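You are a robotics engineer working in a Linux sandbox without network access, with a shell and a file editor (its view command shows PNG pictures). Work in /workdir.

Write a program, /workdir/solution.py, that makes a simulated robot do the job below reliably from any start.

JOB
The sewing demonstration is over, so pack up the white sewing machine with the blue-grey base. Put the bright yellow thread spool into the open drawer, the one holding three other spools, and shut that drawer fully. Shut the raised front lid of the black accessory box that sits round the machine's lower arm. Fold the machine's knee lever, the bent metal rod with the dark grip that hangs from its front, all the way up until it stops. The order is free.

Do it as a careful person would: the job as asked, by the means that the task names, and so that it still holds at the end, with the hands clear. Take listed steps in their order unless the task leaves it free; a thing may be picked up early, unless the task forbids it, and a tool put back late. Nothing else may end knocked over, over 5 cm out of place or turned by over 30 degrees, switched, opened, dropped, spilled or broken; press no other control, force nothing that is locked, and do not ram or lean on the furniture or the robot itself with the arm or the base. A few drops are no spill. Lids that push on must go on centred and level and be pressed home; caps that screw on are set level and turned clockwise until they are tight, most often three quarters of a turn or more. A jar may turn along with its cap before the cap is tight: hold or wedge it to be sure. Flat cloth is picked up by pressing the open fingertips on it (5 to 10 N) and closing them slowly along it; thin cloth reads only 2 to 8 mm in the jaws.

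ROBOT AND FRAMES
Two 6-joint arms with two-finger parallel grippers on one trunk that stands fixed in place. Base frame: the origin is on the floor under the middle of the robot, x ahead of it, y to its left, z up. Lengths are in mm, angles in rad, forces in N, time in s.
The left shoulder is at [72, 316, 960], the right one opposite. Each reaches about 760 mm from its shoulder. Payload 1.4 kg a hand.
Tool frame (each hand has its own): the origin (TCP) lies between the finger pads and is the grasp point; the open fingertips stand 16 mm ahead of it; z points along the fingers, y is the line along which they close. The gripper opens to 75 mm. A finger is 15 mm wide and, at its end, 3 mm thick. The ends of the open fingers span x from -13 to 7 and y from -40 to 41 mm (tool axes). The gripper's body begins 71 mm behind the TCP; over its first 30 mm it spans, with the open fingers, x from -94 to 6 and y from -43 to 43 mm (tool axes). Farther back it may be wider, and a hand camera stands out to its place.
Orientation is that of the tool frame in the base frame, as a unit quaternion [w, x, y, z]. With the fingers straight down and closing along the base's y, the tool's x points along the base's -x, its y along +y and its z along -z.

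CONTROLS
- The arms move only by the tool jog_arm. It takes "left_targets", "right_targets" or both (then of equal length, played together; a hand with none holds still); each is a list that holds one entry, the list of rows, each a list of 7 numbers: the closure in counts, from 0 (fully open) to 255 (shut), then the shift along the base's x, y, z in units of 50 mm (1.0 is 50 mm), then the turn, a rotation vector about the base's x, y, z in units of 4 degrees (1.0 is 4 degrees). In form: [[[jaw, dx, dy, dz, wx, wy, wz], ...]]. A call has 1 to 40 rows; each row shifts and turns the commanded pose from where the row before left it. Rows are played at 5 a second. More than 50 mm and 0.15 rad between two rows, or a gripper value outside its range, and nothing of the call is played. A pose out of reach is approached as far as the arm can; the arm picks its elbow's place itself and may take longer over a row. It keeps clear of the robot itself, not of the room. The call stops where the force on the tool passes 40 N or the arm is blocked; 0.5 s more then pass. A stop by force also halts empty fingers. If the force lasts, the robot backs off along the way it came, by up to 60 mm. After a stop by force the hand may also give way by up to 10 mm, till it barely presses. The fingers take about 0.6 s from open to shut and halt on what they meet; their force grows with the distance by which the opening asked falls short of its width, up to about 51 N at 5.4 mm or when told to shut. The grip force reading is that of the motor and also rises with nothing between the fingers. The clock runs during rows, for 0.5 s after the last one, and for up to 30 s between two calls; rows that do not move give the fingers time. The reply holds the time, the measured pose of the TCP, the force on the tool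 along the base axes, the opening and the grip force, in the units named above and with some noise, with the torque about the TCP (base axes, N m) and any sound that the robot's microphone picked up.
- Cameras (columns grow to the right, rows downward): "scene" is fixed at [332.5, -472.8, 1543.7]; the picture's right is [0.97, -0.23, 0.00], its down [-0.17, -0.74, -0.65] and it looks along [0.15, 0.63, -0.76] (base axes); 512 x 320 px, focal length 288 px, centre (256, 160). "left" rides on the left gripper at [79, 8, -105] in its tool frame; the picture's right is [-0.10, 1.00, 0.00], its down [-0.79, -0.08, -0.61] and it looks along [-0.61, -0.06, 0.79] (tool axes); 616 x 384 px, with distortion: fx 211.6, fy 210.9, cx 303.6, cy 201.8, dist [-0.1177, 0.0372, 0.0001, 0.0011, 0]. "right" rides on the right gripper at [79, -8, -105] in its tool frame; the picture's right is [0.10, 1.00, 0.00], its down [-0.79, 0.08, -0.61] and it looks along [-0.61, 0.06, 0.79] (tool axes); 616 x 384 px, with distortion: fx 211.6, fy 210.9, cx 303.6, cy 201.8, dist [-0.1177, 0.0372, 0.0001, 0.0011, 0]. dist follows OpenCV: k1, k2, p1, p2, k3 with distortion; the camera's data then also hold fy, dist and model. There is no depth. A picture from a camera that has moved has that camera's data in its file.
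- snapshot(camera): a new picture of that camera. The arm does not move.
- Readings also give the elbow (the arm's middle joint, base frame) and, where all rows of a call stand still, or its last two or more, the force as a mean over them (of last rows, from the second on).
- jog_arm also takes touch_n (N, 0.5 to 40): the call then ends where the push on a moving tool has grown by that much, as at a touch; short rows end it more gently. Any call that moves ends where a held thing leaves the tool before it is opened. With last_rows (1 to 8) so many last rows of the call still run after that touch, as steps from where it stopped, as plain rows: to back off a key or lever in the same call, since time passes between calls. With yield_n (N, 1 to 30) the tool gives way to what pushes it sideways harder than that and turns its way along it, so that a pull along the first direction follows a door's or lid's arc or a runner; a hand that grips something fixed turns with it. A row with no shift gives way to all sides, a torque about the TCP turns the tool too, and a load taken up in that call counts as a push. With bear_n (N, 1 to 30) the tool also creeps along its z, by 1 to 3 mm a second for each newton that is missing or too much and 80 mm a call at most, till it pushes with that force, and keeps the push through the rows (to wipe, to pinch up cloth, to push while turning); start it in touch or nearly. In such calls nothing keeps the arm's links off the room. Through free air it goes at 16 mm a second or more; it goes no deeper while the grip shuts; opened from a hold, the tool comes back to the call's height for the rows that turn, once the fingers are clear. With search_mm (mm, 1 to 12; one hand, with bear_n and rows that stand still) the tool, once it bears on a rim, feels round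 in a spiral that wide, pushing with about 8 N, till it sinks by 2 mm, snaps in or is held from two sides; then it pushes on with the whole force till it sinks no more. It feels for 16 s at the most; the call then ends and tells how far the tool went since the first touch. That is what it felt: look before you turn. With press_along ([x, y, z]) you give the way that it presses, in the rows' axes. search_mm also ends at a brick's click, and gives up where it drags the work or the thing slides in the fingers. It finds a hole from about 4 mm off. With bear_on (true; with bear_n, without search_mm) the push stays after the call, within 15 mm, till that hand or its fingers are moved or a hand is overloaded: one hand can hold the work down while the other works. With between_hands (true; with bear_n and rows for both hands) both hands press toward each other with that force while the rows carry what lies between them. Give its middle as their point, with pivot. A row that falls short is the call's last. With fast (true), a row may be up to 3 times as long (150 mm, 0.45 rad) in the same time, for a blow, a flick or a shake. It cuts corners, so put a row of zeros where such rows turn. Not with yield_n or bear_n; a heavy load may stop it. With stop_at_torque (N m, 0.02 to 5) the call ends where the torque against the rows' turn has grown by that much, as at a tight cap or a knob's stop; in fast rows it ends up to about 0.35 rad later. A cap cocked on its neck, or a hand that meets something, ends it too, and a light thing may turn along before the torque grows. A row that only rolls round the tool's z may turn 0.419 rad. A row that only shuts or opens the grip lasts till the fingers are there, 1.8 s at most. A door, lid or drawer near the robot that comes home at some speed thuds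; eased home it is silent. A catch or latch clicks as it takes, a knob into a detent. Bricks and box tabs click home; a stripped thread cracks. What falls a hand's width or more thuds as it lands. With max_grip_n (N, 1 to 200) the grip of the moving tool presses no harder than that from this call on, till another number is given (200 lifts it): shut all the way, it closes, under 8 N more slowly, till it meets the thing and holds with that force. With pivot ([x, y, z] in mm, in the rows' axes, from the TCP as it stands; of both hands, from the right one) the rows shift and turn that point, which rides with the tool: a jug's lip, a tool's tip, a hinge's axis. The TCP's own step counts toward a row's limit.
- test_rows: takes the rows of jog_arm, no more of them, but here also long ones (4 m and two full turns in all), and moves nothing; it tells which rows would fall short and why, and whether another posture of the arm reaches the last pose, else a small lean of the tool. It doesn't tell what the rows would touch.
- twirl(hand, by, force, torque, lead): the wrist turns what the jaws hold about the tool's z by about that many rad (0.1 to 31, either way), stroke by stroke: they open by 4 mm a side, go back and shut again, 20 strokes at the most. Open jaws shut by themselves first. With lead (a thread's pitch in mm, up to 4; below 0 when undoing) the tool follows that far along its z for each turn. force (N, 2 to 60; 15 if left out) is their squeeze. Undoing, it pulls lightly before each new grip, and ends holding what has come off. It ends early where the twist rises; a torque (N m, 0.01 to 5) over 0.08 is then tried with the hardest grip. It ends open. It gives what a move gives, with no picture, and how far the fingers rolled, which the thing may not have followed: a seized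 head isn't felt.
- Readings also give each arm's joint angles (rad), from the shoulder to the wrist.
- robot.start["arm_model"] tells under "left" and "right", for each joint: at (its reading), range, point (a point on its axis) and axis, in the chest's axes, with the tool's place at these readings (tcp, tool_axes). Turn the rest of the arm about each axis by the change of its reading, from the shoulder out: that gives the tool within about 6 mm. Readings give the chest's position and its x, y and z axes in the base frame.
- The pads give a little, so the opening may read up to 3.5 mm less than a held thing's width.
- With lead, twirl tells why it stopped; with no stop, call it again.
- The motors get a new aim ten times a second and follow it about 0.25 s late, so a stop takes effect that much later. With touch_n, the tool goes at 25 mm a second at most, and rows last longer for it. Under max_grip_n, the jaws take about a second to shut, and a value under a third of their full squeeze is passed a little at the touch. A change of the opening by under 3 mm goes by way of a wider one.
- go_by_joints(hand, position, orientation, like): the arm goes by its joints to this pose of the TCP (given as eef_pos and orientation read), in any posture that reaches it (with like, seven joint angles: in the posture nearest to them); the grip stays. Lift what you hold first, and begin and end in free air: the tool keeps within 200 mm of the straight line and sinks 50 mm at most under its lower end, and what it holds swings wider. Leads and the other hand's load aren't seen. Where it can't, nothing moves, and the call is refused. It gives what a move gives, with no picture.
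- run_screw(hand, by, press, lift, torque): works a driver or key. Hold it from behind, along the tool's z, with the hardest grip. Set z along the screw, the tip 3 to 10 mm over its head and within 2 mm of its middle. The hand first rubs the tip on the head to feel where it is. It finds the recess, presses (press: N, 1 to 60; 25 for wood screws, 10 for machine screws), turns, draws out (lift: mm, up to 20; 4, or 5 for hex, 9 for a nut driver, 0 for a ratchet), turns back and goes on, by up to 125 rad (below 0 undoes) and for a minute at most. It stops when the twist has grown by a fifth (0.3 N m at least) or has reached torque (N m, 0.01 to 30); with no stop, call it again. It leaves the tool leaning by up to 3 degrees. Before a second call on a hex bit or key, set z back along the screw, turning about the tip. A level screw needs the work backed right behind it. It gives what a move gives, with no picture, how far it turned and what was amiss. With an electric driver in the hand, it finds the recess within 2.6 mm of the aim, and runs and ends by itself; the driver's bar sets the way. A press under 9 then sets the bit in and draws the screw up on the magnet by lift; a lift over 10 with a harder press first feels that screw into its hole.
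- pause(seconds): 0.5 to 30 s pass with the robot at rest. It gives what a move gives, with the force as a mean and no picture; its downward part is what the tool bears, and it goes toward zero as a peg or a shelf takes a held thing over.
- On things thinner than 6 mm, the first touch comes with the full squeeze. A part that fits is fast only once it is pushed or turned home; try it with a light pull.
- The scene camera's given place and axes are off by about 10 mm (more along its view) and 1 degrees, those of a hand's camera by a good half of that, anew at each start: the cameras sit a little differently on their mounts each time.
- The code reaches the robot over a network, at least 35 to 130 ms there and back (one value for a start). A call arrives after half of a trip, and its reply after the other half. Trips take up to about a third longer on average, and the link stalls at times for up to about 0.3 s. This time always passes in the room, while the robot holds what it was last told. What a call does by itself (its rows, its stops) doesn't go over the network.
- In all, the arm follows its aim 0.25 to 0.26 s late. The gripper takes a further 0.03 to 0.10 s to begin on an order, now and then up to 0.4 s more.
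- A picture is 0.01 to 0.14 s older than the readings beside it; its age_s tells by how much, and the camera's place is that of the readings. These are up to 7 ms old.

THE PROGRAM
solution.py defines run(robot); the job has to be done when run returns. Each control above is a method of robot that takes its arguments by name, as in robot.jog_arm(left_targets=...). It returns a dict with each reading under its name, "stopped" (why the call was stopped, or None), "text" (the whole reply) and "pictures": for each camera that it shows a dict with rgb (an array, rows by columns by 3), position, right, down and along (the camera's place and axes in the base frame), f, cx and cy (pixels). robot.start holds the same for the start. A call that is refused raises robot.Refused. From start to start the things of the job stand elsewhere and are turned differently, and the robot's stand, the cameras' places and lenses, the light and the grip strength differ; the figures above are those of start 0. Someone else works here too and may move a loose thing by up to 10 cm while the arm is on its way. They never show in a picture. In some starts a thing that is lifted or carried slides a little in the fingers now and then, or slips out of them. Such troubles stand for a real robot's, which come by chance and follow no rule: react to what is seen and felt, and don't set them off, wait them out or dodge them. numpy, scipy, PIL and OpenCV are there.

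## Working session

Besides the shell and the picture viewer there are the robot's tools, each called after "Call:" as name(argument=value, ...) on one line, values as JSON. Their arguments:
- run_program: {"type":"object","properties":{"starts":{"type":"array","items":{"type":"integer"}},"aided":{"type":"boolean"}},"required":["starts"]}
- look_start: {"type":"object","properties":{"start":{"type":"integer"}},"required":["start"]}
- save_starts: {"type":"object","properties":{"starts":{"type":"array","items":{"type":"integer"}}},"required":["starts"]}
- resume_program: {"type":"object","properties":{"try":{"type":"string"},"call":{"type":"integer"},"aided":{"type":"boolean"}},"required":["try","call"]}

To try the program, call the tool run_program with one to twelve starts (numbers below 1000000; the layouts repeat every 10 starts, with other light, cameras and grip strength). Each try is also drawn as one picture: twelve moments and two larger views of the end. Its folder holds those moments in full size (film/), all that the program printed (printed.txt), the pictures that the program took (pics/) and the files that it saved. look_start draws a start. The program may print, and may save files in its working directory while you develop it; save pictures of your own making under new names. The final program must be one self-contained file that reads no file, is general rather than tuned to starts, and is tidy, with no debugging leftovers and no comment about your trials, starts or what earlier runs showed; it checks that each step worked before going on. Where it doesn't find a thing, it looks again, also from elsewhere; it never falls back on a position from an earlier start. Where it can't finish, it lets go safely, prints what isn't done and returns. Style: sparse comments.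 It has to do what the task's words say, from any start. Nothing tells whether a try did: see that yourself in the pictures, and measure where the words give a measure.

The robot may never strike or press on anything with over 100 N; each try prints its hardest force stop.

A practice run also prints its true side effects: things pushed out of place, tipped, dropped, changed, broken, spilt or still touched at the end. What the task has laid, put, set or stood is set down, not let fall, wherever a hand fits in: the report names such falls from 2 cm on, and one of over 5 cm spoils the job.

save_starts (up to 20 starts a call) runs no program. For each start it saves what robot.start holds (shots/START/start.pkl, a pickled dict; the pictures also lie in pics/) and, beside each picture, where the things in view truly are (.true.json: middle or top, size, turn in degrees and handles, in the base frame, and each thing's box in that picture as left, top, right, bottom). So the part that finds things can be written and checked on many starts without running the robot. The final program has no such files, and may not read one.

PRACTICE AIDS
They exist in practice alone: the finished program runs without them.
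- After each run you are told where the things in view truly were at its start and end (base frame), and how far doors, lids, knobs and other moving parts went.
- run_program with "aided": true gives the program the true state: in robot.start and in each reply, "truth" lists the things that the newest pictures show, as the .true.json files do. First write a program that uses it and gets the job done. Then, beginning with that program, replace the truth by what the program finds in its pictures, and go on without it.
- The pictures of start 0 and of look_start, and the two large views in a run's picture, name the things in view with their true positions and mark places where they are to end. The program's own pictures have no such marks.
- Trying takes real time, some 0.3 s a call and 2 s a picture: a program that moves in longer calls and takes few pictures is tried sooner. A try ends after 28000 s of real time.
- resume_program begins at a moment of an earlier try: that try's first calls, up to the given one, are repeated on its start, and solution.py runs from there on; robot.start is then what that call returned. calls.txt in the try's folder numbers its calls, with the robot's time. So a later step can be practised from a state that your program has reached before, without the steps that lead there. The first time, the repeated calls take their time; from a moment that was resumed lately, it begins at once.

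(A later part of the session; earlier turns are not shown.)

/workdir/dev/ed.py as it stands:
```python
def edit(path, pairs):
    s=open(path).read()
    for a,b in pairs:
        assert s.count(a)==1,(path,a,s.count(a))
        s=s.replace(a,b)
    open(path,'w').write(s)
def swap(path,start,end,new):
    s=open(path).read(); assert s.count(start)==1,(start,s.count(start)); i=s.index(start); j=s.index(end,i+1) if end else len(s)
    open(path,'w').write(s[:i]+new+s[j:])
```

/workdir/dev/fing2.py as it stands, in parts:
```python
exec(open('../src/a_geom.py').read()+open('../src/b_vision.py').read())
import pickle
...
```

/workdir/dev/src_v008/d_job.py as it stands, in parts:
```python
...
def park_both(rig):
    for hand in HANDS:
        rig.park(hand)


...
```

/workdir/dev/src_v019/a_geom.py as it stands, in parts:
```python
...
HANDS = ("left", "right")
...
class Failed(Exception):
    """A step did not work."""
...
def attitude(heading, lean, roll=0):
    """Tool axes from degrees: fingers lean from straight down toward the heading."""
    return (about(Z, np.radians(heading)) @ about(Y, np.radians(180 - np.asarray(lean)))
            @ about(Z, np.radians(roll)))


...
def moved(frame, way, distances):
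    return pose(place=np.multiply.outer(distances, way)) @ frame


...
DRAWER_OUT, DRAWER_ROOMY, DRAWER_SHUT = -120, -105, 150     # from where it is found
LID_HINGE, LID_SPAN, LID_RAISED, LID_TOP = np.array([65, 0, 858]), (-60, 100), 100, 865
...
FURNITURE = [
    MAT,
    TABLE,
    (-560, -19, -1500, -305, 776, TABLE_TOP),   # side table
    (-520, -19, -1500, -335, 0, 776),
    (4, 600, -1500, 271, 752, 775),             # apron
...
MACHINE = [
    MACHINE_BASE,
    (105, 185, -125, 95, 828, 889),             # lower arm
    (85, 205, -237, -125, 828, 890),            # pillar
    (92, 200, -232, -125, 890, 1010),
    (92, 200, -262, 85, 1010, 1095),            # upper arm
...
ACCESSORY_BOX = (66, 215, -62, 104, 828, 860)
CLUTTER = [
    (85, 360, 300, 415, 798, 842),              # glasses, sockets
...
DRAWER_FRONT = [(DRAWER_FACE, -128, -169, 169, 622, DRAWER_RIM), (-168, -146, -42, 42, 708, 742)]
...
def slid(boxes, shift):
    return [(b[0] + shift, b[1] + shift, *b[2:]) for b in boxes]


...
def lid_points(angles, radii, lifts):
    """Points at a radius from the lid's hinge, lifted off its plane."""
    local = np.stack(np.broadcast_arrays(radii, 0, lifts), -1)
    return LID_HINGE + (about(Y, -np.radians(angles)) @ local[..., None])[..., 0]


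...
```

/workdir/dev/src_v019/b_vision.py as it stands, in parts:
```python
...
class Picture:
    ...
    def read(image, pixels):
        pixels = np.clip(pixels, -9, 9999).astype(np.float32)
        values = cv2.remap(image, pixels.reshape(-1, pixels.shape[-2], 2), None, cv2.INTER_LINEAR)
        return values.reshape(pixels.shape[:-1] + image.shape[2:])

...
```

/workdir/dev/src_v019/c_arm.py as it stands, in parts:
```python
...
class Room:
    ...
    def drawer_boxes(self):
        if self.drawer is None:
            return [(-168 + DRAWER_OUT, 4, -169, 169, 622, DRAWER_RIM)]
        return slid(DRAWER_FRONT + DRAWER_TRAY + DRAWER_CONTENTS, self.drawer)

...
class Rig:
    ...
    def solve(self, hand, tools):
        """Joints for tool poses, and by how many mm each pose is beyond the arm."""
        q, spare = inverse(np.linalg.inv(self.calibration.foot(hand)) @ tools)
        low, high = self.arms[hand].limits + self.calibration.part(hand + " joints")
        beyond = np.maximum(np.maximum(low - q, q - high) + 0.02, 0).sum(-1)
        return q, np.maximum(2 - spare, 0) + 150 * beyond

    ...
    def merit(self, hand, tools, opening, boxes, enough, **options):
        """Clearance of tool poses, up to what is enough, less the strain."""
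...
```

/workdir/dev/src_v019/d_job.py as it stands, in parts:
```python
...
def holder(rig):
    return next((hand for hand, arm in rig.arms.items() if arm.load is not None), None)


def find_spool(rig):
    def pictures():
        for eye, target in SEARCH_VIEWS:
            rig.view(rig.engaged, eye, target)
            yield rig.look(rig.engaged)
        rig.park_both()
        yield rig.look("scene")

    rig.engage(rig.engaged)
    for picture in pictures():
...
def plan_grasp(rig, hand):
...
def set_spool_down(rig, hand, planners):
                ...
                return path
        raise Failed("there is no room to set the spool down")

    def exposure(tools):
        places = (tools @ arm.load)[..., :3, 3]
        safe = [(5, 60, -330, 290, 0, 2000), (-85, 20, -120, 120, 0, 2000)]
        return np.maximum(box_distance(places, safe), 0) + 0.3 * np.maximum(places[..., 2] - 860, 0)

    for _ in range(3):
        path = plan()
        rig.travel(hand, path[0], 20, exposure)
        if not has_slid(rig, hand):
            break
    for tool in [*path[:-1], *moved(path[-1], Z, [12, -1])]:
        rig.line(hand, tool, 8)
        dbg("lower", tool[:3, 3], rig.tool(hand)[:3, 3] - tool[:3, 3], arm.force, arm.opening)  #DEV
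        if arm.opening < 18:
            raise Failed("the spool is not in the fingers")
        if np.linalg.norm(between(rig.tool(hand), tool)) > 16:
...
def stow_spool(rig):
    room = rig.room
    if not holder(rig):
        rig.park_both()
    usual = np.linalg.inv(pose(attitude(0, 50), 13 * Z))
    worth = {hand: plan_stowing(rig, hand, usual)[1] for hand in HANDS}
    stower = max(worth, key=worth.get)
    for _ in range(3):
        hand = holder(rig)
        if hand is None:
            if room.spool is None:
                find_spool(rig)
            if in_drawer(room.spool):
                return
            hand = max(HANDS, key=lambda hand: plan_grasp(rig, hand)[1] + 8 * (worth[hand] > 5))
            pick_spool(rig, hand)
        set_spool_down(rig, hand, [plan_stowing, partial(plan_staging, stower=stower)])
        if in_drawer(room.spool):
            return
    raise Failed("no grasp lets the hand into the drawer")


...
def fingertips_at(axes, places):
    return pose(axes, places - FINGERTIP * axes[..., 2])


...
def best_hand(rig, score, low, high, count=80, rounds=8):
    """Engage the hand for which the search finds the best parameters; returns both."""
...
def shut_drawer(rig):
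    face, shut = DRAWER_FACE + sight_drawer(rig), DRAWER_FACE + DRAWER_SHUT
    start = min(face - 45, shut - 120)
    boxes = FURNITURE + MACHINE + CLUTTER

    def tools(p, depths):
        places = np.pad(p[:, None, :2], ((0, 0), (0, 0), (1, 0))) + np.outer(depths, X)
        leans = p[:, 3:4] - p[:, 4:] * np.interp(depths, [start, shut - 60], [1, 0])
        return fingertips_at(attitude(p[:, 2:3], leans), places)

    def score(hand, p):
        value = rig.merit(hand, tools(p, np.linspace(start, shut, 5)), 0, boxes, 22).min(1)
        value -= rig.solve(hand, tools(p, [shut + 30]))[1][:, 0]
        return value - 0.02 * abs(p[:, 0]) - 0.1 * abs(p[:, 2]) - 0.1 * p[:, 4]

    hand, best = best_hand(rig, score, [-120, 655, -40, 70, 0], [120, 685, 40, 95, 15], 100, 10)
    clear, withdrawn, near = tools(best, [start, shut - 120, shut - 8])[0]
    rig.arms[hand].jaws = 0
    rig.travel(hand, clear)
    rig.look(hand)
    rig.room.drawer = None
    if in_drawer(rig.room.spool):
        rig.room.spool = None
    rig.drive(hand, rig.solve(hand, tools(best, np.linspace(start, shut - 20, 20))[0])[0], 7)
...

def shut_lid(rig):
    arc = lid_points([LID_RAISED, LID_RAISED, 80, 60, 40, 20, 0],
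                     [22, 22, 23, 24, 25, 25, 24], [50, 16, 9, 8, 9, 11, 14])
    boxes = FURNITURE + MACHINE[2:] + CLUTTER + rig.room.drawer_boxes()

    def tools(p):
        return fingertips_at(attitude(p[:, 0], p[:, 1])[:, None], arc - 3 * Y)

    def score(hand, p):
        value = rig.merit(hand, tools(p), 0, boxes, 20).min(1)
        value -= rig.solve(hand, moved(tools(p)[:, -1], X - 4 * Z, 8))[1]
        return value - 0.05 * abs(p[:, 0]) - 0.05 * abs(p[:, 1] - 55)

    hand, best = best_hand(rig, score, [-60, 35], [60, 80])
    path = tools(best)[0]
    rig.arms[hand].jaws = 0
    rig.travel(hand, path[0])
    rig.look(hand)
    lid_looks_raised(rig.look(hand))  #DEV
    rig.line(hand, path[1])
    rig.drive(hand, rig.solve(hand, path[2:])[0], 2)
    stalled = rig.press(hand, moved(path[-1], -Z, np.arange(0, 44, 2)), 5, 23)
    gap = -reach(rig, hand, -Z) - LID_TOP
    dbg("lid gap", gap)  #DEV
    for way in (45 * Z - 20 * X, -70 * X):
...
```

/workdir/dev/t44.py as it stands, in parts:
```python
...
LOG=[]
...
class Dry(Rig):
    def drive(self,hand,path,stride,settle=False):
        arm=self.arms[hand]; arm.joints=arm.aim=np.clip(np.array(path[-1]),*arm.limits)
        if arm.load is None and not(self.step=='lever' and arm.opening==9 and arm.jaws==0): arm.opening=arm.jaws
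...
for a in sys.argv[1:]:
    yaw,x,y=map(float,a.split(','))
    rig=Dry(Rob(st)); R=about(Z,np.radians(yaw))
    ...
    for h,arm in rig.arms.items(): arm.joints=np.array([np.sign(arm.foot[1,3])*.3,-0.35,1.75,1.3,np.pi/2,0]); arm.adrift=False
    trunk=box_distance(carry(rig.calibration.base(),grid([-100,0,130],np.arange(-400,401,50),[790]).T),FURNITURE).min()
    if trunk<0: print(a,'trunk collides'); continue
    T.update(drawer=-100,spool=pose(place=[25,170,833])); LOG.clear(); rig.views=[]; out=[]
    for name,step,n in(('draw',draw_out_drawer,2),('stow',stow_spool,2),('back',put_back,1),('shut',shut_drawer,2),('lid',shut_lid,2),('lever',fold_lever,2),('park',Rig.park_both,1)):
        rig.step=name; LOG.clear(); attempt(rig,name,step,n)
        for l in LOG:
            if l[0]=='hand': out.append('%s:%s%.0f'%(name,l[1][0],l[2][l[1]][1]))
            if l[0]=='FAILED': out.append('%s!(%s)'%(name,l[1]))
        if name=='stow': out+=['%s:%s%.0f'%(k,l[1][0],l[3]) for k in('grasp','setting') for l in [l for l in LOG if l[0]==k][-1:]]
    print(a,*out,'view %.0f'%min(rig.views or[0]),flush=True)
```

View /workdir/v/a.png

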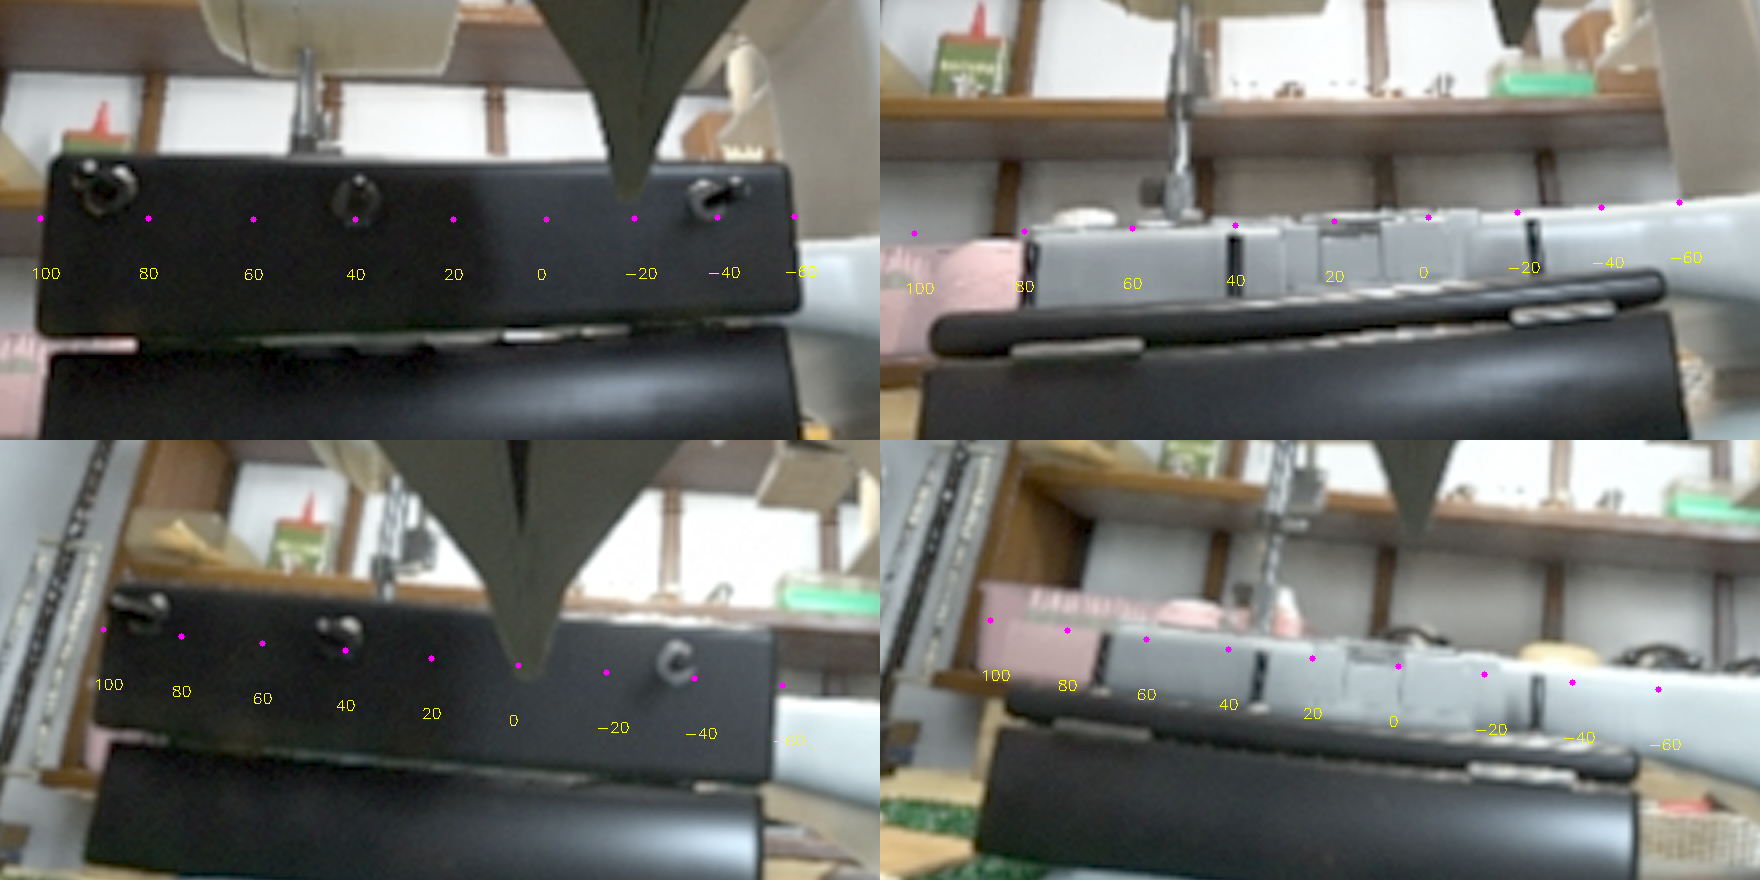

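```bash
cd /workdir/dev; python3 - <<'EOF'
exec(open('ed.py').read())
swap('../src/d_job.py','def shut_lid(rig):','    path = tools(best)[0]','''def shut_lid(rig):
    angles = [LID_RAISED, LID_RAISED, 80, 60, 40, 20, 0]
    radii, lifts = np.array([22, 22, 23, 24, 25, 25, 24]), [50, 16, 9, 8, 9, 11, 14]
    boxes = FURNITURE + MACHINE[2:] + LID_PEGS + CLUTTER + rig.room.drawer_boxes()

    def tools(p):
        """p: heading, lean, the place along the lid and how much nearer to its hinge to push."""
        arcs = lid_points(angles, radii - p[:, 3:], lifts) + p[:, 2, None, None] * Y
        return fingertips_at(attitude(p[:, 0], p[:, 1])[:, None], arcs)

    def score(hand, p):
        value = rig.merit(hand, tools(p), 0, boxes, 20).min(1)
        value -= rig.solve(hand, moved(tools(p)[:, -1], -Z, 32))[1]
        return value + 10 - 0.05 * abs(p[:, 0]) - 0.1 * abs(p[:, 1] - 55) - 0.7 * p[:, 3]

    hand, best = best_hand(rig, score, [-60, 35, -25, 0], [60, 80, 75, 9], 100, 12)
''')
edit('../src/d_job.py',[
('''    for _ in range(3):
        hand = holder(rig)
''','''    staging = [partial(plan_staging, stower=stower)]
    for others in (staging, staging, []):
        hand = holder(rig)
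'''),
('''[plan_stowing, partial(plan_staging, stower=stower)])''','''[plan_stowing] + others)'''),
('''    raise Failed("no grasp lets the hand into the drawer")''','''    raise Failed("the spool is not in the drawer")'''),
])
edit('../src/a_geom.py',[
('''CLUTTER = [''','''LID_PEGS = [(38, 100, y - 4, y + 4, 858, 895) for y in (-37, 40, 87)]       # all that they sweep
CLUTTER = ['''),
])
edit('t44.py',[('''yaw,x,y=map(float,a.split(','))''','''yaw,x,y,sy=[*map(float,a.split(',')),170][:4]'''),('[25,170,833]','[25,sy,833]'),
('''for k in('grasp','setting') for l in [l for l in LOG if l[0]==k][-1:]]''','''for k in('setting',) for l in [l for l in LOG if l[0]==k][-1:]]+['tilt%.0f'%[l for l in LOG if l[0]=='setting'][-1][-1],'picks%d'%sum(l[0]=='left at' for l in LOG)]'''),
('''l[2][l[1]][1]))''','''l[2][l[1]][1])+(str(l[2][l[1]][0].round()) if name=='lid' else ''))''')])
EOF
(timeout 570 python3 t44.py 0,720,-219,230 0,670,31 45,520,-219 45,470,-369 0,720,-69 0,720,31 0,720,-19,90 0,720,-119,230 0,720,-169,90 0,720,-169,230 0,720,-269,230 0,720,-369,90 0,770,-319,90 > /tmp/a.txt 2>&1 & timeout 570 python3 t44.py 0,670,-119 0,670,-69,230 0,670,-19,90 0,670,-169,230 0,670,-219,230 0,670,-269 0,670,-319,230 0,620,-19 0,620,-119 0,620,31 45,570,-369 45,620,-269,90 45,670,-269 > /tmp/b.txt 2>&1; wait); cat /tmp/a.txt /tmp/b.txt
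```

```text
0,720,-219,230 draw:r10 setting:r5 tilt21 picks1 shut:r20 lid:r25[ 0. 73.  2.  0.] lever:r17 view 34
0,670,31 trunk collides
45,520,-219 draw:l12 setting:l13 tilt6 picks1 shut:l17 lid:l25[ 0. 66.  2.  0.] lever:l17 view 34
45,470,-369 draw:l12 setting:l12 tilt6 picks1 shut:r20 lid:r25[-0. 74.  1.  0.] lever:r17 view 25
Not done: stow (there is no room to set the spool down).
0,720,-69 draw:r9 stow!(there is no room to set the spool down) stow!(there is no room to set the spool down) setting:l-46 tilt18 picks4 shut:r20 lid:r14[13. 80.  9.  9.] lever:r17 view 25
0,720,31 draw:r7 setting:l6 tilt2 picks1 shut:l19 lid:l8[-11.  80.  53.   3.] lever:r16 view 29
Not done: lid (neither hand gets there).
0,720,-19,90 draw:r8 setting:l1 tilt17 picks1 shut:r19 lid:l-7[-19.  80.  75.   9.] lid!(neither hand gets there) lid:l-7[-19.  80.  75.   9.] lid!(neither hand gets there) lever:r16 view 27
Not done: stow (there is no room to set the spool down).
0,720,-119,230 draw:r10 stow!(there is no room to set the spool down) stow!(there is no room to set the spool down) setting:l-57 tilt16 picks4 shut:r21 lid:r23[ 2. 80.  4.  4.] lever:r17 view 23
0,720,-169,90 draw:r10 setting:r8 tilt15 picks1 shut:r21 lid:r25[ 0. 75.  2.  0.] lever:r17 view 34
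Not done: stow (there is no room to set the spool down).
0,720,-169,230 draw:r10 stow!(there is no room to set the spool down) stow!(there is no room to set the spool down) setting:l-80 tilt11 picks4 shut:r21 lid:r25[ 2. 76.  4.  0.] lever:r17 view 20
0,720,-269,230 draw:r10 setting:r7 tilt14 picks1 shut:r19 lid:r24[-2. 69. -1.  1.] lever:r17 view 32
0,720,-369,90 draw:r10 setting:r10 tilt1 picks1 shut:r19 lid:r25[-0. 74.  1.  0.] lever:r17 view 30
Not done: lid (neither hand gets there).
0,770,-319,90 draw:r8 setting:r6 tilt17 picks1 shut:r20 lid:r-31[-0. 80.  6.  9.] lid!(neither hand gets there) lid:r-31[-1. 80.  6.  9.] lid!(neither hand gets there) lever:r16 view 28
0,670,-119 draw:r12 setting:l1 tilt15 picks2 shut:r11 lid:r25[-0. 65.  1.  0.] lever:r17 view 25
0,670,-69,230 trunk collides
0,670,-19,90 trunk collides
0,670,-169,230 draw:r12 setting:r6 tilt13 picks1 shut:r11 lid:r25[-0. 68.  1.  0.] lever:r17 view 37
0,670,-219,230 draw:r12 setting:r9 tilt6 picks1 shut:r12 lid:r25[ 0. 74.  2.  0.] lever:r17 view 35
0,670,-269 draw:r12 setting:r10 tilt5 picks1 shut:r12 lid:r25[ 5. 55.  7.  1.] lever:r17 view 35
0,670,-319,230 draw:r12 setting:r11 tilt5 picks1 shut:r10 lid:r26[ 0. 55.  2.  0.] lever:r17 view 35
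0,620,-19 trunk collides
0,620,-119 draw:r12 setting:l10 tilt9 picks1 shut:r5 lid:r25[-0. 55.  1.  0.] lever:r16 view 27
0,620,31 trunk collides
45,570,-369 draw:l12 setting:l13 tilt5 picks1 shut:l18 lid:l25[-0. 75.  1.  0.] lever:r0 view 24
45,620,-269,90 draw:l12 setting:l13 tilt6 picks1 shut:l21 lid:l25[ 1. 55.  2.  1.] lever:l16 view 31
45,670,-269 draw:l12 setting:l13 tilt7 picks1 shut:l21 lid:l25[-5. 57. -4.  0.] lever:l16 view 30
```

```bash
cd /workdir/dev; sed -i 's/\[-100,0,130\]/[-100,0,50]/; s/^        for l in LOG:$/        if os.environ.get("V")==name: [print(*l) for l in LOG if l[0] not in("lower","hold","sight")]\n        for l in LOG:/; 1a import os' t44.py; (V=stow python3 t44.py 0,720,-169,230 | head -24 > /tmp/a.txt & V=stow python3 t44.py 0,720,-69 | head -24 > /tmp/b.txt; wait) 2>/dev/null; cat /tmp/a.txt /tmp/b.txt
```

```text
Not done: stow (there is no room to set the spool down).
STEP stow
setting left [-66.7 102.4 -33.3  59.2  -6.2   0.1] -56.81263973880024 tilt 10.46867504565481
setting right [-72.6  29.4  40.6  54.3   1.6  -0. ] 13.288225294462697 tilt 4.453187774871084
found [ 25. 230. 833.] [0. 0. 1.] 0
grasp left [-18.8  64.6   0. ] 9.719325227311963
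grasp right [29.2 87.5  6. ] -3.8861599072788753
grasp left [-20.2  64.6   0. ] 9.709252568137888
setting left [-75.  104.1 -62.6  80.8  -0.9  -0.1] -73.62487532360451 tilt 17.63512192817753
setting left [ 21.  146.2 -26.2  75.9  -0.   -0.3] 11.273010072848564 tilt 12.72376533667671
left at [ 18.  147.6 821.7]
grasp left [-25.4  76.4   0. ] 5.074428936320746
grasp right [55.5 85.5  0. ] -40.04033097530733
grasp left [-25.3  71.6   4.4] 5.179643005334319
setting left [-74.9 110.  -63.   69.2  11.4   0.1] -74.11590543071975 tilt 10.737547945460992
setting left [ 21.  123.  -27.2  81.8   0.   -0.1] 11.851570062902084 tilt 11.643556416670625
left at [ 18.2 124.4 821.2]
grasp left [-27.   81.9   0. ] 2.4938109081174513
grasp right [57.9 85.3  0. ] -35.14484143232607
grasp left [-26.9  81.9   0. ] 2.4944693431638014
setting left [-71.3 109.6 -56.3  84.7  12.4  -0.1] -73.95508494979072 tilt 13.052427053608588
setting left [-63.5 110.  -51.2  74.6 -20.6  -0.3] -77.20649905277541 tilt 20.92093940363936
FAILED there is no room to set the spool down
setting left [-60.7 109.8 -55.9  68.6   0.5  -0.1] -52.48489970752077 tilt 18.586466461133377
Not done: stow (there is no room to set the spool down).
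STEP stow
setting left [-71.6  54.5 -23.8  51.    3.8   0. ] 2.9203742403548856 tilt 3.102554706227846
setting right [-73.3  34.4  46.2  52.1  -3.5  -0. ] 13.033230970918577 tilt 3.4903704416788877
found [ 25. 170. 833.] [0. 0. 1.] 0
grasp left [-21.2  60.5   0. ] 10.214391283367576
grasp right [31.8 88.4  6. ] -69.70832174439653
grasp left [-16.5  60.3   0. ] 10.286413318395878
setting left [-60.9  79.3 -19.2  46.2  -5.8   0. ] -19.90187649718007 tilt 13.498875770089867
setting left [21.2 91.  -9.3 69.9  0.4  0.1] 11.420918200666023 tilt 10.93742795353484
left at [ 18.   92.5 822. ]
grasp left [-21.9  67.1   0. ] 8.049119572625568
grasp right [51.3 90.4  5.9] -59.42944322287404
grasp left [-21.6  67.1   0.1] 8.040213444969858
setting left [-59.   75.8 -19.8  46.6  -7.4  -0.1] -34.701341762690745 tilt 20.019780833321157
setting left [21.2 80.3 -1.4 76.2 -0.1 -0.1] 11.27740183751149 tilt 10.533128838225537
left at [ 18.3  81.8 821.9]
grasp left [-24.1  68.8   0.8] 7.643374429595996
grasp right [51.2 88.   2.2] -60.12253064631386
grasp left [-22.7  68.9   0.2] 7.7172858526494155
setting left [-61.6  58.9  -4.1  58.7  20.2   0.1] -44.50822207556685 tilt 19.995436277032432
setting left [-53.3  79.6 -15.2  47.5 -21.3   0.1] -37.69646501395579 tilt 26.774661054196383
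FAILED there is no room to set the spool down
setting left [-61.3  78.1  -5.1  54.   20.7   0. ] -0.5466161026673326 tilt 16.773845739925388
```

```bash
cd /workdir/dev; sed -i 's/np.clip(np.array(path\[-1\]),/np.clip(2*path[-1]-self.calibration.true_joints(hand,path[-1]),/' t44.py; (V=stow python3 t44.py 0,720,-169,230 0,720,-119,230 0,720,-119,170 | head -60 > /tmp/a.txt & V=stow python3 t44.py 0,720,-69 0,720,-69,90 0,670,-119| head -60 > /tmp/b.txt; wait) 2>/dev/null; cat /tmp/a.txt /tmp/b.txt | sed -E 's/(\.[0-9])[0-9]+/\1/g; s/ +/ /g'
```

```text
Not done: stow (there is no room to set the spool down).
STEP stow
setting left [-66.7 102.4 -33.3 59.2 -6.2 0.1] -56.8 tilt 10.4
setting right [-72.6 29.4 40.6 54.3 1.6 -0. ] 13.2 tilt 4.4
found [ 25. 230. 833.] [0. 0. 1.] 0
grasp left [-18.8 64.6 0. ] 9.7
grasp right [29.2 87.5 6. ] -3.8
grasp left [-20.2 64.6 0. ] 9.7
setting left [-64.2 109.6 -12. 61.8 -11.9 0.1] -68.0 tilt 10.9
setting left [ 21. 154.1 -24.9 74.5 -1.1 -0.2] 12.3 tilt 9.9
left at [ 21. 154.1 834.6]
grasp left [-25. 73.5 0. ] 6.4
grasp right [54.4 88.7 0.1] -51.3
grasp left [-24.8 73.4 0. ] 6.4
setting left [-75. 108.5 -62.6 70.1 2.5 0.1] -64.2 tilt 4.0
setting left [ 21. 129.9 -25.9 82.9 0.1 0.1] 12.5 tilt 9.4
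left at [ 21. 129.9 834.5]
grasp left [-26.7 78.9 0. ] 3.3
grasp right [57.1 88.4 0. ] -42.8
grasp left [-26.5 78.9 0. ] 3.3
setting left [-74.9 108.6 -62.6 70.9 1.7 0. ] -61.7 tilt 8.1
setting left [-71.8 106.9 -60. 85.6 7.2 0.1] -56.4 tilt 9.7
FAILED there is no room to set the spool down
setting left [-61.7 109.5 -55.8 68.6 -0.7 -0.2] -52.5 tilt 18.6
setting right [-40.8 -82.4 3.4 54.5 4.8 -0.1] 11.2 tilt 5.8
setting left [-74.9 109.8 -59.5 65.5 7.8 -0.2] -64.9 tilt 15.3
setting left [ 21. 128.3 -27. 84.8 0.2 0.1] 13.1 tilt 5.8
left at [ 21. 128.3 833.6]
grasp left [-27.5 78.6 1.4] 2.7
grasp right [57.3 88.1 0.1] -41.6
grasp left [-26.5 79.4 0. ] 3.0
setting left [-62. 110. -49.7 77.6 -15. -0.2] -64.5 tilt 14.8
setting left [ 21. 126.5 -26.7 85.1 -0.4 -0.3] 13.0 tilt 5.7
left at [ 21. 126.5 833.6]
grasp left [-26.3 80.1 0. ] 2.6
grasp right [57.4 88.2 0. ] -38.5
grasp left [-27.2 80.3 0. ] 2.6
setting left [-65.1 110. -53.1 62.4 11.2 0. ] -70.2 tilt 20.7
setting left [-75. 107. -62.6 77. -1.4 -0. ] -58.7 tilt 3.5
FAILED there is no room to set the spool down
0,720,-169,230 draw:r10 stow!(there is no room to set the spool down) stow!(there is no room to set the spool down) setting:l-59 tilt4 picks4 shut:r21 lid:r25[ 0. 77. 2. 0.] lever:r17 view 20
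Not done: stow (there is no room to set the spool down).
STEP stow
setting left [-55.6 92.1 0. 59.3 -15. -0. ] -28.9 tilt 15.3
setting right [-73.7 38.4 50.8 52.7 -3. -0.1] 13.3 tilt 3.6
found [ 25. 230. 833.] [0. 0. 1.] 0
grasp left [-14.4 59.4 0. ] 10.3
grasp right [32.1 89. 6. ] -85.6
grasp left [-16.1 59.4 0. ] 10.3
setting left [-61.8 90.8 -9.4 57. 1.9 0. ] -29.3 tilt 2.9
setting left [ 21. 100.3 -25. 74.6 -1.3 0. ] 10.1 tilt 15.2
left at [ 21. 100.3 835.7]
grasp left [-25.1 74.2 0. ] 5.9
grasp right [54.9 89.1 0. ] -45.8
grasp left [-25.1 74.2 0. ] 5.9
setting left [-63.9 91.7 -9.5 57. 2.5 -0. ] -32.0 tilt 17.2
setting left [ 21.1 114. -29.1 74.4 -0.3 -0.2] 13.9 tilt 0.3
left at [ 21. 114. 832.1]
grasp left [-24.1 72. 0.2] 7.3
grasp right [52.6 88. 0. ] -48.0
STEP stow
setting left [-71.6 54.5 -23.8 51. 3.8 0. ] 2.9 tilt 3.1
setting right [-73.3 34.4 46.2 52.1 -3.5 -0. ] 13.0 tilt 3.4
found [ 25. 170. 833.] [0. 0. 1.] 0
grasp left [-19.4 60.4 0. ] 10.2
grasp right [31.8 88.4 6. ] -69.7
grasp left [-16.5 60.3 0. ] 10.2
setting left [-57.3 82.9 -8.3 47.5 -21.7 0. ] -2.4 tilt 21.6
setting left [21. 89.7 -9.4 69.9 -2.1 -0.1] 12.5 tilt 9.7
left at [ 21. 89.7 834.5]
grasp left [-23.2 68.9 0. ] 9.1
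grasp right [51.2 92.6 6. ] -57.0
grasp left [-22.3 68.8 0. ] 9.1
setting left [-69.2 59.6 -15.2 51.5 10.7 0. ] -1.6 tilt 19.5
setting left [ 21. 112.7 -39.8 70. 0.2 -0.1] 13.8 tilt 1.2
left at [ 21. 112.7 832.3]
grasp left [-20.7 65.4 0. ] 9.6
grasp right [45. 93.3 5.3] -72.1
grasp left [-20.7 65.4 0. ] 9.6
setting left [-67.8 70.4 -19.1 46.8 -0.5 -0. ] -2.5 tilt 18.5
setting left [-58. 84.6 -6.7 46.8 -19.6 -0. ] -7.0 tilt 24.5
left at [-58.1 84.7 662.9]
0,720,-69 draw:r9 setting:l-7 tilt25 picks3 shut:r20 lid:r14[12. 80. 9. 9.] lever:r17 view 25
STEP stow
setting left [-71.6 54.5 -23.8 51. 3.8 0. ] 2.9 tilt 3.1
setting right [-73.3 34.4 46.2 52.1 -3.5 -0. ] 13.0 tilt 3.4
found [ 25. 90. 833.] [0. 0. 1.] 0
grasp left [-43.5 74.4 6. ] 0.2
grasp right [ 6.4 79.4 6. ] -0.7
grasp right [ 6.7 79.5 6. ] -0.7
setting right [-47.5 -40.6 20.7 57.5 -2.9 -0.1] 4.6 tilt 22.1
left at [-47.6 -40.7 662.7]
0,720,-69,90 draw:r9 setting:r5 tilt22 picks1 shut:r20 lid:r14[13. 80. 9. 9.] lever:r17 view 36
STEP stow
setting left [-56.1 72.6 -70.9 48.8 14. -0. ] 7.3 tilt 10.7
setting right [-55.8 14.4 20.8 54.5 -5.3 -0. ] 12.6 tilt 6.0
found [ 25. 170. 833.] [0. 0. 1.] 0
grasp left [-21.6 51. 0. ] 11.1
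grasp right [28.9 64.6 0. ] 9.7
grasp left [-20.9 51. 0. ] 11.1
setting left [-53.6 70.6 -69.2 49.6 15.5 -0.2] 7.1 tilt 12.0
left at [-53.6 70.6 661. ]
0,670,-119 draw:r12 setting:l7 tilt12 picks1 shut:r11 lid:r25[-0. 74. 1. 0.] lever:r17 view 25
```

```bash
cd /workdir/dev; python3 - <<'EOF'
exec(open('ed.py').read())
edit('../src/d_job.py',[
('''            hand = max(HANDS, key=lambda hand: plan_grasp(rig, hand)[1] + 8 * (worth[hand] > 5))
''','''            rig.park_both()
            hand = max(HANDS, key=lambda hand: plan_grasp(rig, hand)[1] + 8 * (worth[hand] > 5)
                       + 3 * (hand in rig.calibrated))
'''),
])
EOF
(V=stow python3 t44.py 0,720,-169,230 0,720,-119,230 0,720,-119,170 | head -60 > /tmp/a.txt & V=stow python3 t44.py 0,720,-69 0,720,-69,230 0,670,-69,230| head -60 > /tmp/b.txt; wait) 2>/dev/null; cat /tmp/a.txt /tmp/b.txt | sed -E 's/(\.[0-9])[0-9]+/\1/g; s/ +/ /g'
```

```text
STEP stow
setting left [-66.7 102.4 -33.3 59.2 -6.2 0.1] -56.8 tilt 10.4
setting right [-72.6 29.4 40.6 54.3 1.6 -0. ] 13.2 tilt 4.4
found [ 25. 230. 833.] [0. 0. 1.] 0
grasp left [-19.3 64.6 0. ] 9.7
grasp right [29.2 87.5 6. ] -3.8
grasp left [-20.2 64.6 0. ] 9.7
setting left [-64.2 109.6 -12. 61.8 -11.9 0.1] -68.0 tilt 10.9
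setting left [ 21. 154.1 -24.9 74.5 -1.1 -0.2] 12.3 tilt 9.9
left at [ 21. 154.1 834.6]
grasp left [-25. 73.5 0. ] 6.4
grasp right [23.6 69.8 0.1] 8.9
grasp right [22.9 69.8 0. ] 9.0
setting right [-66.7 35.3 46.6 56. -2.8 -0.1] 7.9 tilt 14.0
left at [-66.7 35.3 661.4]
0,720,-169,230 draw:r10 setting:r8 tilt14 picks2 shut:r20 lid:r25[ 0. 75. 2. 0.] lever:r17 view 20
STEP stow
setting left [-55.6 92.1 0. 59.3 -15. -0. ] -28.9 tilt 15.3
setting right [-73.7 38.4 50.8 52.7 -3. -0.1] 13.3 tilt 3.6
found [ 25. 230. 833.] [0. 0. 1.] 0
grasp left [-15.5 59.4 0. ] 10.4
grasp right [32.1 89. 6. ] -85.6
grasp left [-16.1 59.4 0. ] 10.3
setting left [-61.8 90.8 -9.4 57. 1.9 0. ] -29.3 tilt 2.9
setting left [ 21. 100.3 -25. 74.6 -1.3 0. ] 10.1 tilt 15.2
left at [ 21. 100.3 835.7]
grasp left [-25.1 74.2 0. ] 5.9
grasp right [ 4.2 70.6 2.9] 6.2
grasp right [ 2.4 72.6 1.2] 6.3
setting right [-69.2 35.1 46.2 55.9 -5.7 -0. ] 7.8 tilt 17.4
left at [-69.2 35.1 662. ]
0,720,-119,230 draw:r10 setting:r8 tilt17 picks2 shut:r21 lid:r23[ 0. 80. 2. 4.] lever:r17 view 23
STEP stow
setting left [-55.6 92.1 0. 59.3 -15. -0. ] -28.9 tilt 15.3
setting right [-73.7 38.4 50.8 52.7 -3. -0.1] 13.3 tilt 3.6
found [ 25. 170. 833.] [0. 0. 1.] 0
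grasp left [-20.3 65.8 0. ] 9.5
grasp right [27.2 82.5 4.7] -0.8
grasp right [27.4 83.2 4.1] -0.8
setting right [-48.3 -1.2 20.3 57.5 -3.5 -0.1] -1.9 tilt 25.9
setting right [ 21. -90. -9.5 83.2 0. -0.2] 13.9 tilt 0.0
left at [ 21. -90. 832.]
grasp left [-36.8 90.3 6. ] -244.7
grasp right [ 7.6 52.3 0. ] 11.1
grasp right [ 7.9 52.4 0. ] 11.1
setting right [-72. 34. 46. 53.7 -1.1 -0.1] 13.1 tilt 1.6
left at [-72. 34. 658.4]
0,720,-119,170 draw:r10 setting:r13 tilt2 picks2 shut:r21 lid:r23[-0. 80. 1. 3.] lever:r17 view 37
STEP stow
setting left [-71.6 54.5 -23.8 51. 3.8 0. ] 2.9 tilt 3.1
setting right [-73.3 34.4 46.2 52.1 -3.5 -0. ] 13.0 tilt 3.4
found [ 25. 170. 833.] [0. 0. 1.] 0
grasp left [-16.1 60.3 0. ] 10.2
grasp right [31.8 88.4 6. ] -69.7
grasp left [-16.5 60.3 0. ] 10.2
setting left [-57.3 82.9 -8.3 47.5 -21.7 0. ] -2.4 tilt 21.6
setting left [21. 89.7 -9.4 69.9 -2.1 -0.1] 12.5 tilt 9.7
left at [ 21. 89.7 834.5]
grasp left [-23.2 68.9 0. ] 9.1
grasp right [ 8.8 75.3 6. ] 1.9
grasp right [ 8.7 75.3 6. ] 1.9
setting right [-43.2 11.5 15.5 57.7 -13.2 -0.2] 7.6 tilt 21.3
left at [-43.3 11.5 662.5]
0,720,-69 draw:r9 setting:r8 tilt21 picks2 shut:r20 lid:r12[13. 80. 7. 9.] lever:r17 view 25
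STEP stow
setting left [-71.6 54.5 -23.8 51. 3.8 0. ] 2.9 tilt 3.1
setting right [-73.3 34.4 46.2 52.1 -3.5 -0. ] 13.0 tilt 3.4
found [ 25. 230. 833.] [0. 0. 1.] 0
grasp left [-11.4 55.8 0. ] 10.8
grasp right [34.3 90.1 6. ] -171.4
grasp left [-11.6 55.8 0. ] 10.8
setting left [-42.7 80.8 -50.1 53. 24.7 -0.3] 0.6 tilt 20.1
setting left [ 21. 98.9 -21.9 67.4 0.9 0.1] 11.8 tilt 11.6
left at [ 21. 98.9 834.9]
grasp left [-21.5 67.4 0. ] 9.3
grasp right [ 8.3 78.5 6. ] -0.0
grasp left [-21.4 67.4 0. ] 9.3
setting left [-72.3 56.1 -23. 50.9 1.9 -0. ] -0.9 tilt 16.5
setting left [ 21.1 114.6 -28.7 67.7 -0.1 -0. ] 13.9 tilt 0.3
left at [ 21.1 114.6 832.1]
grasp left [-20.1 65.1 0. ] 9.6
grasp right [12.9 82.2 6. ] -1.5
grasp left [-20.5 65.2 0. ] 9.6
setting left [-67.3 74.4 -17.3 47.3 1.3 0. ] -1.3 tilt 17.8
setting left [-58.7 86. -2.6 47.1 -20.6 -0. ] -7.3 tilt 24.7
left at [-58.7 86. 663. ]
0,720,-69,230 draw:r9 setting:l-7 tilt25 picks3 shut:r20 lid:r14[12. 80. 9. 9.] lever:r17 view 25
STEP stow
setting left [-46.6 20.6 -5.2 53.4 -11.7 -0. ] 8.3 tilt 9.7
setting right [-56.6 84.4 74.8 47.7 -16.2 -0.2] 11.5 tilt 12.4
found [ 25. 230. 833.] [0. 0. 1.] 0
grasp left [-12.4 42.7 0. ] 11.6
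grasp right [37.9 88. 6. ] -50.1
grasp left [-12.5 42.7 0. ] 11.6
setting left [-57.5 68.1 -75.5 43.8 18.9 -0.3] 11.3 tilt 12.9
left at [-57.5 68.1 661.2]
0,670,-69,230 draw:r12 setting:l11 tilt13 picks1 shut:r12 lid:r25[ 1. 75. 3. 0.] lever:r17 view 27
```

```bash
cd /workdir/dev; (timeout 570 python3 t44.py 45,570,-419 45,620,-369 45,670,-319 45,520,-469 45,470,-419,70 45,470,-319 45,520,-369,90 45,720,-219 45,720,-269 45,670,-119,230 45,620,-119 45,420,-369 45,420,-319 45,420,-469 45,770,-169 > /tmp/a.txt 2>&1 & timeout 570 python3 t44.py 0,670,31 0,670,-19,90 0,670,81,230 0,670,131 0,620,31 0,620,-69 0,620,-169,230 0,620,-269 0,720,81 0,720,131,90 0,720,-19 0,720,-319,230 0,720,-419 0,670,-419 0,570,-219 > /tmp/b.txt 2>&1; wait); cat /tmp/a.txt /tmp/b.txt | grep -v "^Not" | sed 's/\[[^]]*\]//g; s/neither hand gets there//g'
```

```text
45,570,-419 draw:l12 setting:l13 tilt4 picks1 shut:l17 lid:l17 lever:r-77 lever!() lever:r-77 lever!() view 22
45,620,-369 draw:l12 setting:l13 tilt4 picks1 shut:l19 lid:l23 lever:r-198 lever!() lever:r-199 lever!() view 25
45,670,-319 draw:l12 setting:l13 tilt4 picks1 shut:l20 lid:l24 lever:l-89 lever!() lever:l-89 lever!() view 27
45,520,-469 draw:l12 setting:l13 tilt4 picks1 shut:l10 shut!(no free way for the left arm) shut:l16 lid:l11 lever:r9 view 19
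45,470,-419,70 draw:l12 setting:l11 tilt13 picks1 shut:r21 lid:r25 lever:r17 view 22
45,470,-319 draw:l12 setting:l13 tilt4 picks1 shut:r19 lid:l25 lever:r17 view 29
45,520,-369,90 draw:l12 setting:l13 tilt4 picks1 shut:l16 lid:l25 lever:r15 view 25
45,720,-219 draw:l12 setting:l13 tilt5 picks1 shut:l22 lid:l25 lever:l16 view 32
45,720,-269 draw:l12 setting:l13 tilt4 picks1 shut:l22 lid:l25 lever:l9 view 29
45,670,-119,230 draw:l12 setting:l13 tilt7 picks1 shut:l22 lid:l25 lever:l17 view 38
45,620,-119 draw:l12 setting:l13 tilt6 picks1 shut:l20 lid:l25 lever:l17 view 39
45,420,-369 draw:r12 setting:r11 tilt13 picks1 shut:r20 lid:r25 lever:r17 view 35
45,420,-319 draw:r12 setting:r13 tilt10 picks1 shut:r18 lid:r25 lever:r17 view 36
45,420,-469 draw:r12 setting:r12 tilt11 picks1 shut:r21 lid:r25 lever:r17 view 31
45,770,-169 draw:l12 setting:l13 tilt7 picks1 shut:l22 lid:l25 lever:l17 view 33
0,670,31 draw:l12 setting:l12 tilt12 picks1 shut:l13 lid:l25 lever:r16 view 32
0,670,-19,90 draw:r12 setting:l11 tilt5 picks1 shut:r13 lid:r24 lever:r16 view 30
0,670,81,230 draw:l12 setting:l11 tilt13 picks1 shut:l12 lid:l25 lever:l15 view 34
0,670,131 draw:l12 setting:l13 tilt9 picks1 shut:l11 lid:l25 lever:l16 view 35
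0,620,31 draw:l12 setting:l13 tilt9 picks1 shut:l3 lid:l25 lever:l15 view 34
0,620,-69 draw:r12 setting:r12 tilt10 picks1 shut:r4 lid:r24 lever:r16 view 41
0,620,-169,230 draw:r12 setting:r11 tilt8 picks1 shut:r5 lid:r25 lever:r17 view 39
0,620,-269 draw:r12 setting:r13 tilt8 picks1 shut:r1 lid:r25 lever:r17 view 39
0,720,81 draw:l9 setting:l11 tilt12 picks1 shut:l20 lid:l20 lever:r15 view 30
0,720,131,90 draw:l10 setting:l13 tilt1 picks1 shut:l21 lid:l23 lever:l15 view 31
0,720,-19 draw:r8 setting:l6 tilt9 picks1 shut:r19 lid:l-7 lid!() lid:l-7 lid!() lever:r16 view 27
0,720,-319,230 draw:r10 setting:r11 tilt7 picks1 shut:r18 lid:r24 lever:r17 view 31
0,720,-419 draw:r10 setting:r12 tilt10 picks1 shut:r21 lid:r25 lever:r16 view 29
0,670,-419 draw:r12 setting:r11 tilt13 picks1 shut:r19 lid:r25 lever:r17 view 33
0,570,-219 draw:r12 setting:r13 tilt5 picks1 shut:r-28 shut!() shut:r-30 shut!() lid:r25 lever:r12 view 38
```

```bash
cd /workdir/dev; python3 - <<'EOF'
exec(open('ed.py').read())
edit('../src/d_job.py',[
('''        return value - 0.02 * abs(p[:, 0]) - 0.1 * abs(p[:, 2]) - 0.1 * p[:, 4]
''','''        return value + 10 - 0.02 * abs(p[:, 0]) - 0.1 * abs(p[:, 2]) - 0.008 * p[:, 4] ** 2
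'''),
('''[120, 685, 40, 95, 15], 100, 10)''','''[120, 685, 40, 95, 35], 100, 12)'''),
])
edit('t44.py',[("if name=='lid'","if name=='shut'")])
EOF
(timeout 570 python3 t44.py 0,570,-219 0,620,-269 0,620,31 45,470,-169 0,570,-119 > /tmp/a.txt 2>&1 & timeout 570 python3 t44.py 0,670,31 0,720,-219,230 45,520,-219 45,470,-369,68 45,570,-269 > /tmp/b.txt 2>&1; wait); cat /tmp/a.txt /tmp/b.txt | grep -v "^Not" | sed 's/neither hand gets there//g'; cd ..; for s in 0 1 2 4; do ./d.sh 019_start400$s | sed -n '/STEP shutting the drawer/,/STEP shutting the lid/p' | grep " hand "; done
```

```text
0,570,-219 draw:r12 setting:r13 tilt5 picks1 shut:r1[ 89. 655. -40.  75.  35.] shut!(no free way for the right arm) shut:r5[ 16. 655. -22.  70.  35.] shut!(no free way for the right arm) lid:r26 lever:r10 view 38
0,620,-269 draw:r12 setting:r13 tilt8 picks1 shut:r21[ 70. 685.  -0.  75.  35.] lid:r25 lever:r17 view 39
0,620,31 draw:l12 setting:l13 tilt9 picks1 shut:l25[  3. 685.  -0.  75.  30.] lid:l25 lever:l15 view 34
45,470,-169 draw:l12 setting:l13 tilt4 picks1 shut:l23[-97. 685.  -7.  77.  29.] lid:l25 lever:l17 view 36
0,570,-119 draw:r12 setting:r13 tilt6 picks1 shut:r5[ -1. 655. -21.  70.  35.] shut!(no free way for the right arm) shut:r5[  4. 655. -22.  70.  35.] shut!(no free way for the right arm) lid:r26 lever:r3 view 42
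0,670,31 draw:l12 setting:l12 tilt12 picks1 shut:l26[ 47. 669.  -0.  75.  24.] lid:l24 lever:r16 view 32
0,720,-219,230 draw:r10 setting:r6 tilt22 picks1 shut:r30[ 23. 681.  -1.  76.  15.] lid:r25 lever:r17 view 34
45,520,-219 draw:l12 setting:l13 tilt4 picks1 shut:l28[-35. 681.  -9.  78.  17.] lid:l25 lever:l17 view 34
45,470,-369,68 draw:l12 setting:l11 tilt8 picks1 shut:r30[-74. 673.   1.  76.   8.] lid:r25 lever:r17 view 25
45,570,-269 draw:l12 setting:l13 tilt5 picks1 shut:l30[  7. 676. -14.  79.   8.] lid:l25 lever:l16 view 32
98 hand left {'left': (([-58.1, 680.7, -15.4, 78. , 15. ]), (14.36)), 'right': (([-119.6, 685. , 4. , 70. , 10.2]), (5.35))}
107 hand right {'left': (([120. , 685. , -30.4, 80.3, 12.1]), (-174.18)), 'right': (([27.9, 657.9, -0.4, 74.9, 14.4]), (19.96))}
98 hand left {'left': (([22.9, 655.1, 0.4, 70.2, 15. ]), (12.01)), 'right': (([-48.3, 684.8, -0. , 72.2, 14.9]), (13.31))}
102 hand right {'left': (([0.4, 684.3, -31.2, 77.5, 15. ]), (1.72)), 'right': (([-58. , 680. , 0. , 75.5, 11.3]), (19.70))}
```

```bash
cd /workdir/dev; python3 - <<'EOF'
exec(open('ed.py').read())
edit('../src/d_job.py',[
('''        return value + 10 - 0.02 * abs(p[:, 0]) - 0.1 * abs(p[:, 2]) - 0.008 * p[:, 4] ** 2
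''','''        value += rig.merit(hand, tools(p, [shut])[:, 0], 0, handle, 8)
        return value - 0.02 * abs(p[:, 0]) - 0.1 * abs(p[:, 2]) - 0.008 * p[:, 4] ** 2
'''),
('''    boxes = FURNITURE + MACHINE + CLUTTER

    def tools(p, depths):
''','''    boxes, handle = FURNITURE + MACHINE + CLUTTER, slid(DRAWER_FRONT[1:], DRAWER_SHUT)

    def tools(p, depths):
        """p: y and z on the drawer's face, heading, last lean and how much less the first is."""
'''),
])
EOF
(timeout 570 python3 t44.py 0,620,-269 0,620,31 45,470,-169 > /tmp/a.txt 2>&1 & timeout 570 python3 t44.py 0,670,31 0,720,-219,230 45,520,-219 > /tmp/b.txt 2>&1; wait); cat /tmp/a.txt /tmp/b.txt | grep -v "^Not" | sed 's/neither hand gets there//g'; cd ..; cat > dev/inject3.py <<'EOF'

_count = {"n": 0}
_stowing = plan_stowing
def plan_stowing(rig, hand, load):
    path, value = _stowing(rig, hand, load)
    if holder(rig) and _count["n"] == 0 or hand == "left" and _count["n"] < 2:
        value = -50
    return path, value
_set = set_spool_down
def set_spool_down(*a):
    _set(*a)
    _count["n"] += 1
EOF
./mk.sh dev/inject3.py
```

```text
0,620,-269 draw:r12 setting:r13 tilt8 picks1 shut:r17[-120.  685.    0.   75.   34.] lid:r25 lever:r17 view 39
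0,620,31 draw:l12 setting:l13 tilt9 picks1 shut:l21[ 58. 685.   0.  76.  31.] lid:l25 lever:l15 view 34
45,470,-169 draw:l12 setting:l13 tilt4 picks1 shut:l21[-96. 685.  -6.  77.  29.] lid:l25 lever:l17 view 36
0,670,31 draw:l12 setting:l12 tilt12 picks1 shut:l24[ 58. 685.   1.  76.  23.] lid:l24 lever:r16 view 32
0,720,-219,230 draw:r10 setting:r6 tilt22 picks1 shut:r27[ 55. 657.  -0.  75.  13.] lid:r25 lever:r17 view 34
45,520,-219 draw:l12 setting:l13 tilt4 picks1 shut:l25[-65. 685. -17.  80.  16.] lid:l25 lever:l17 view 34
```

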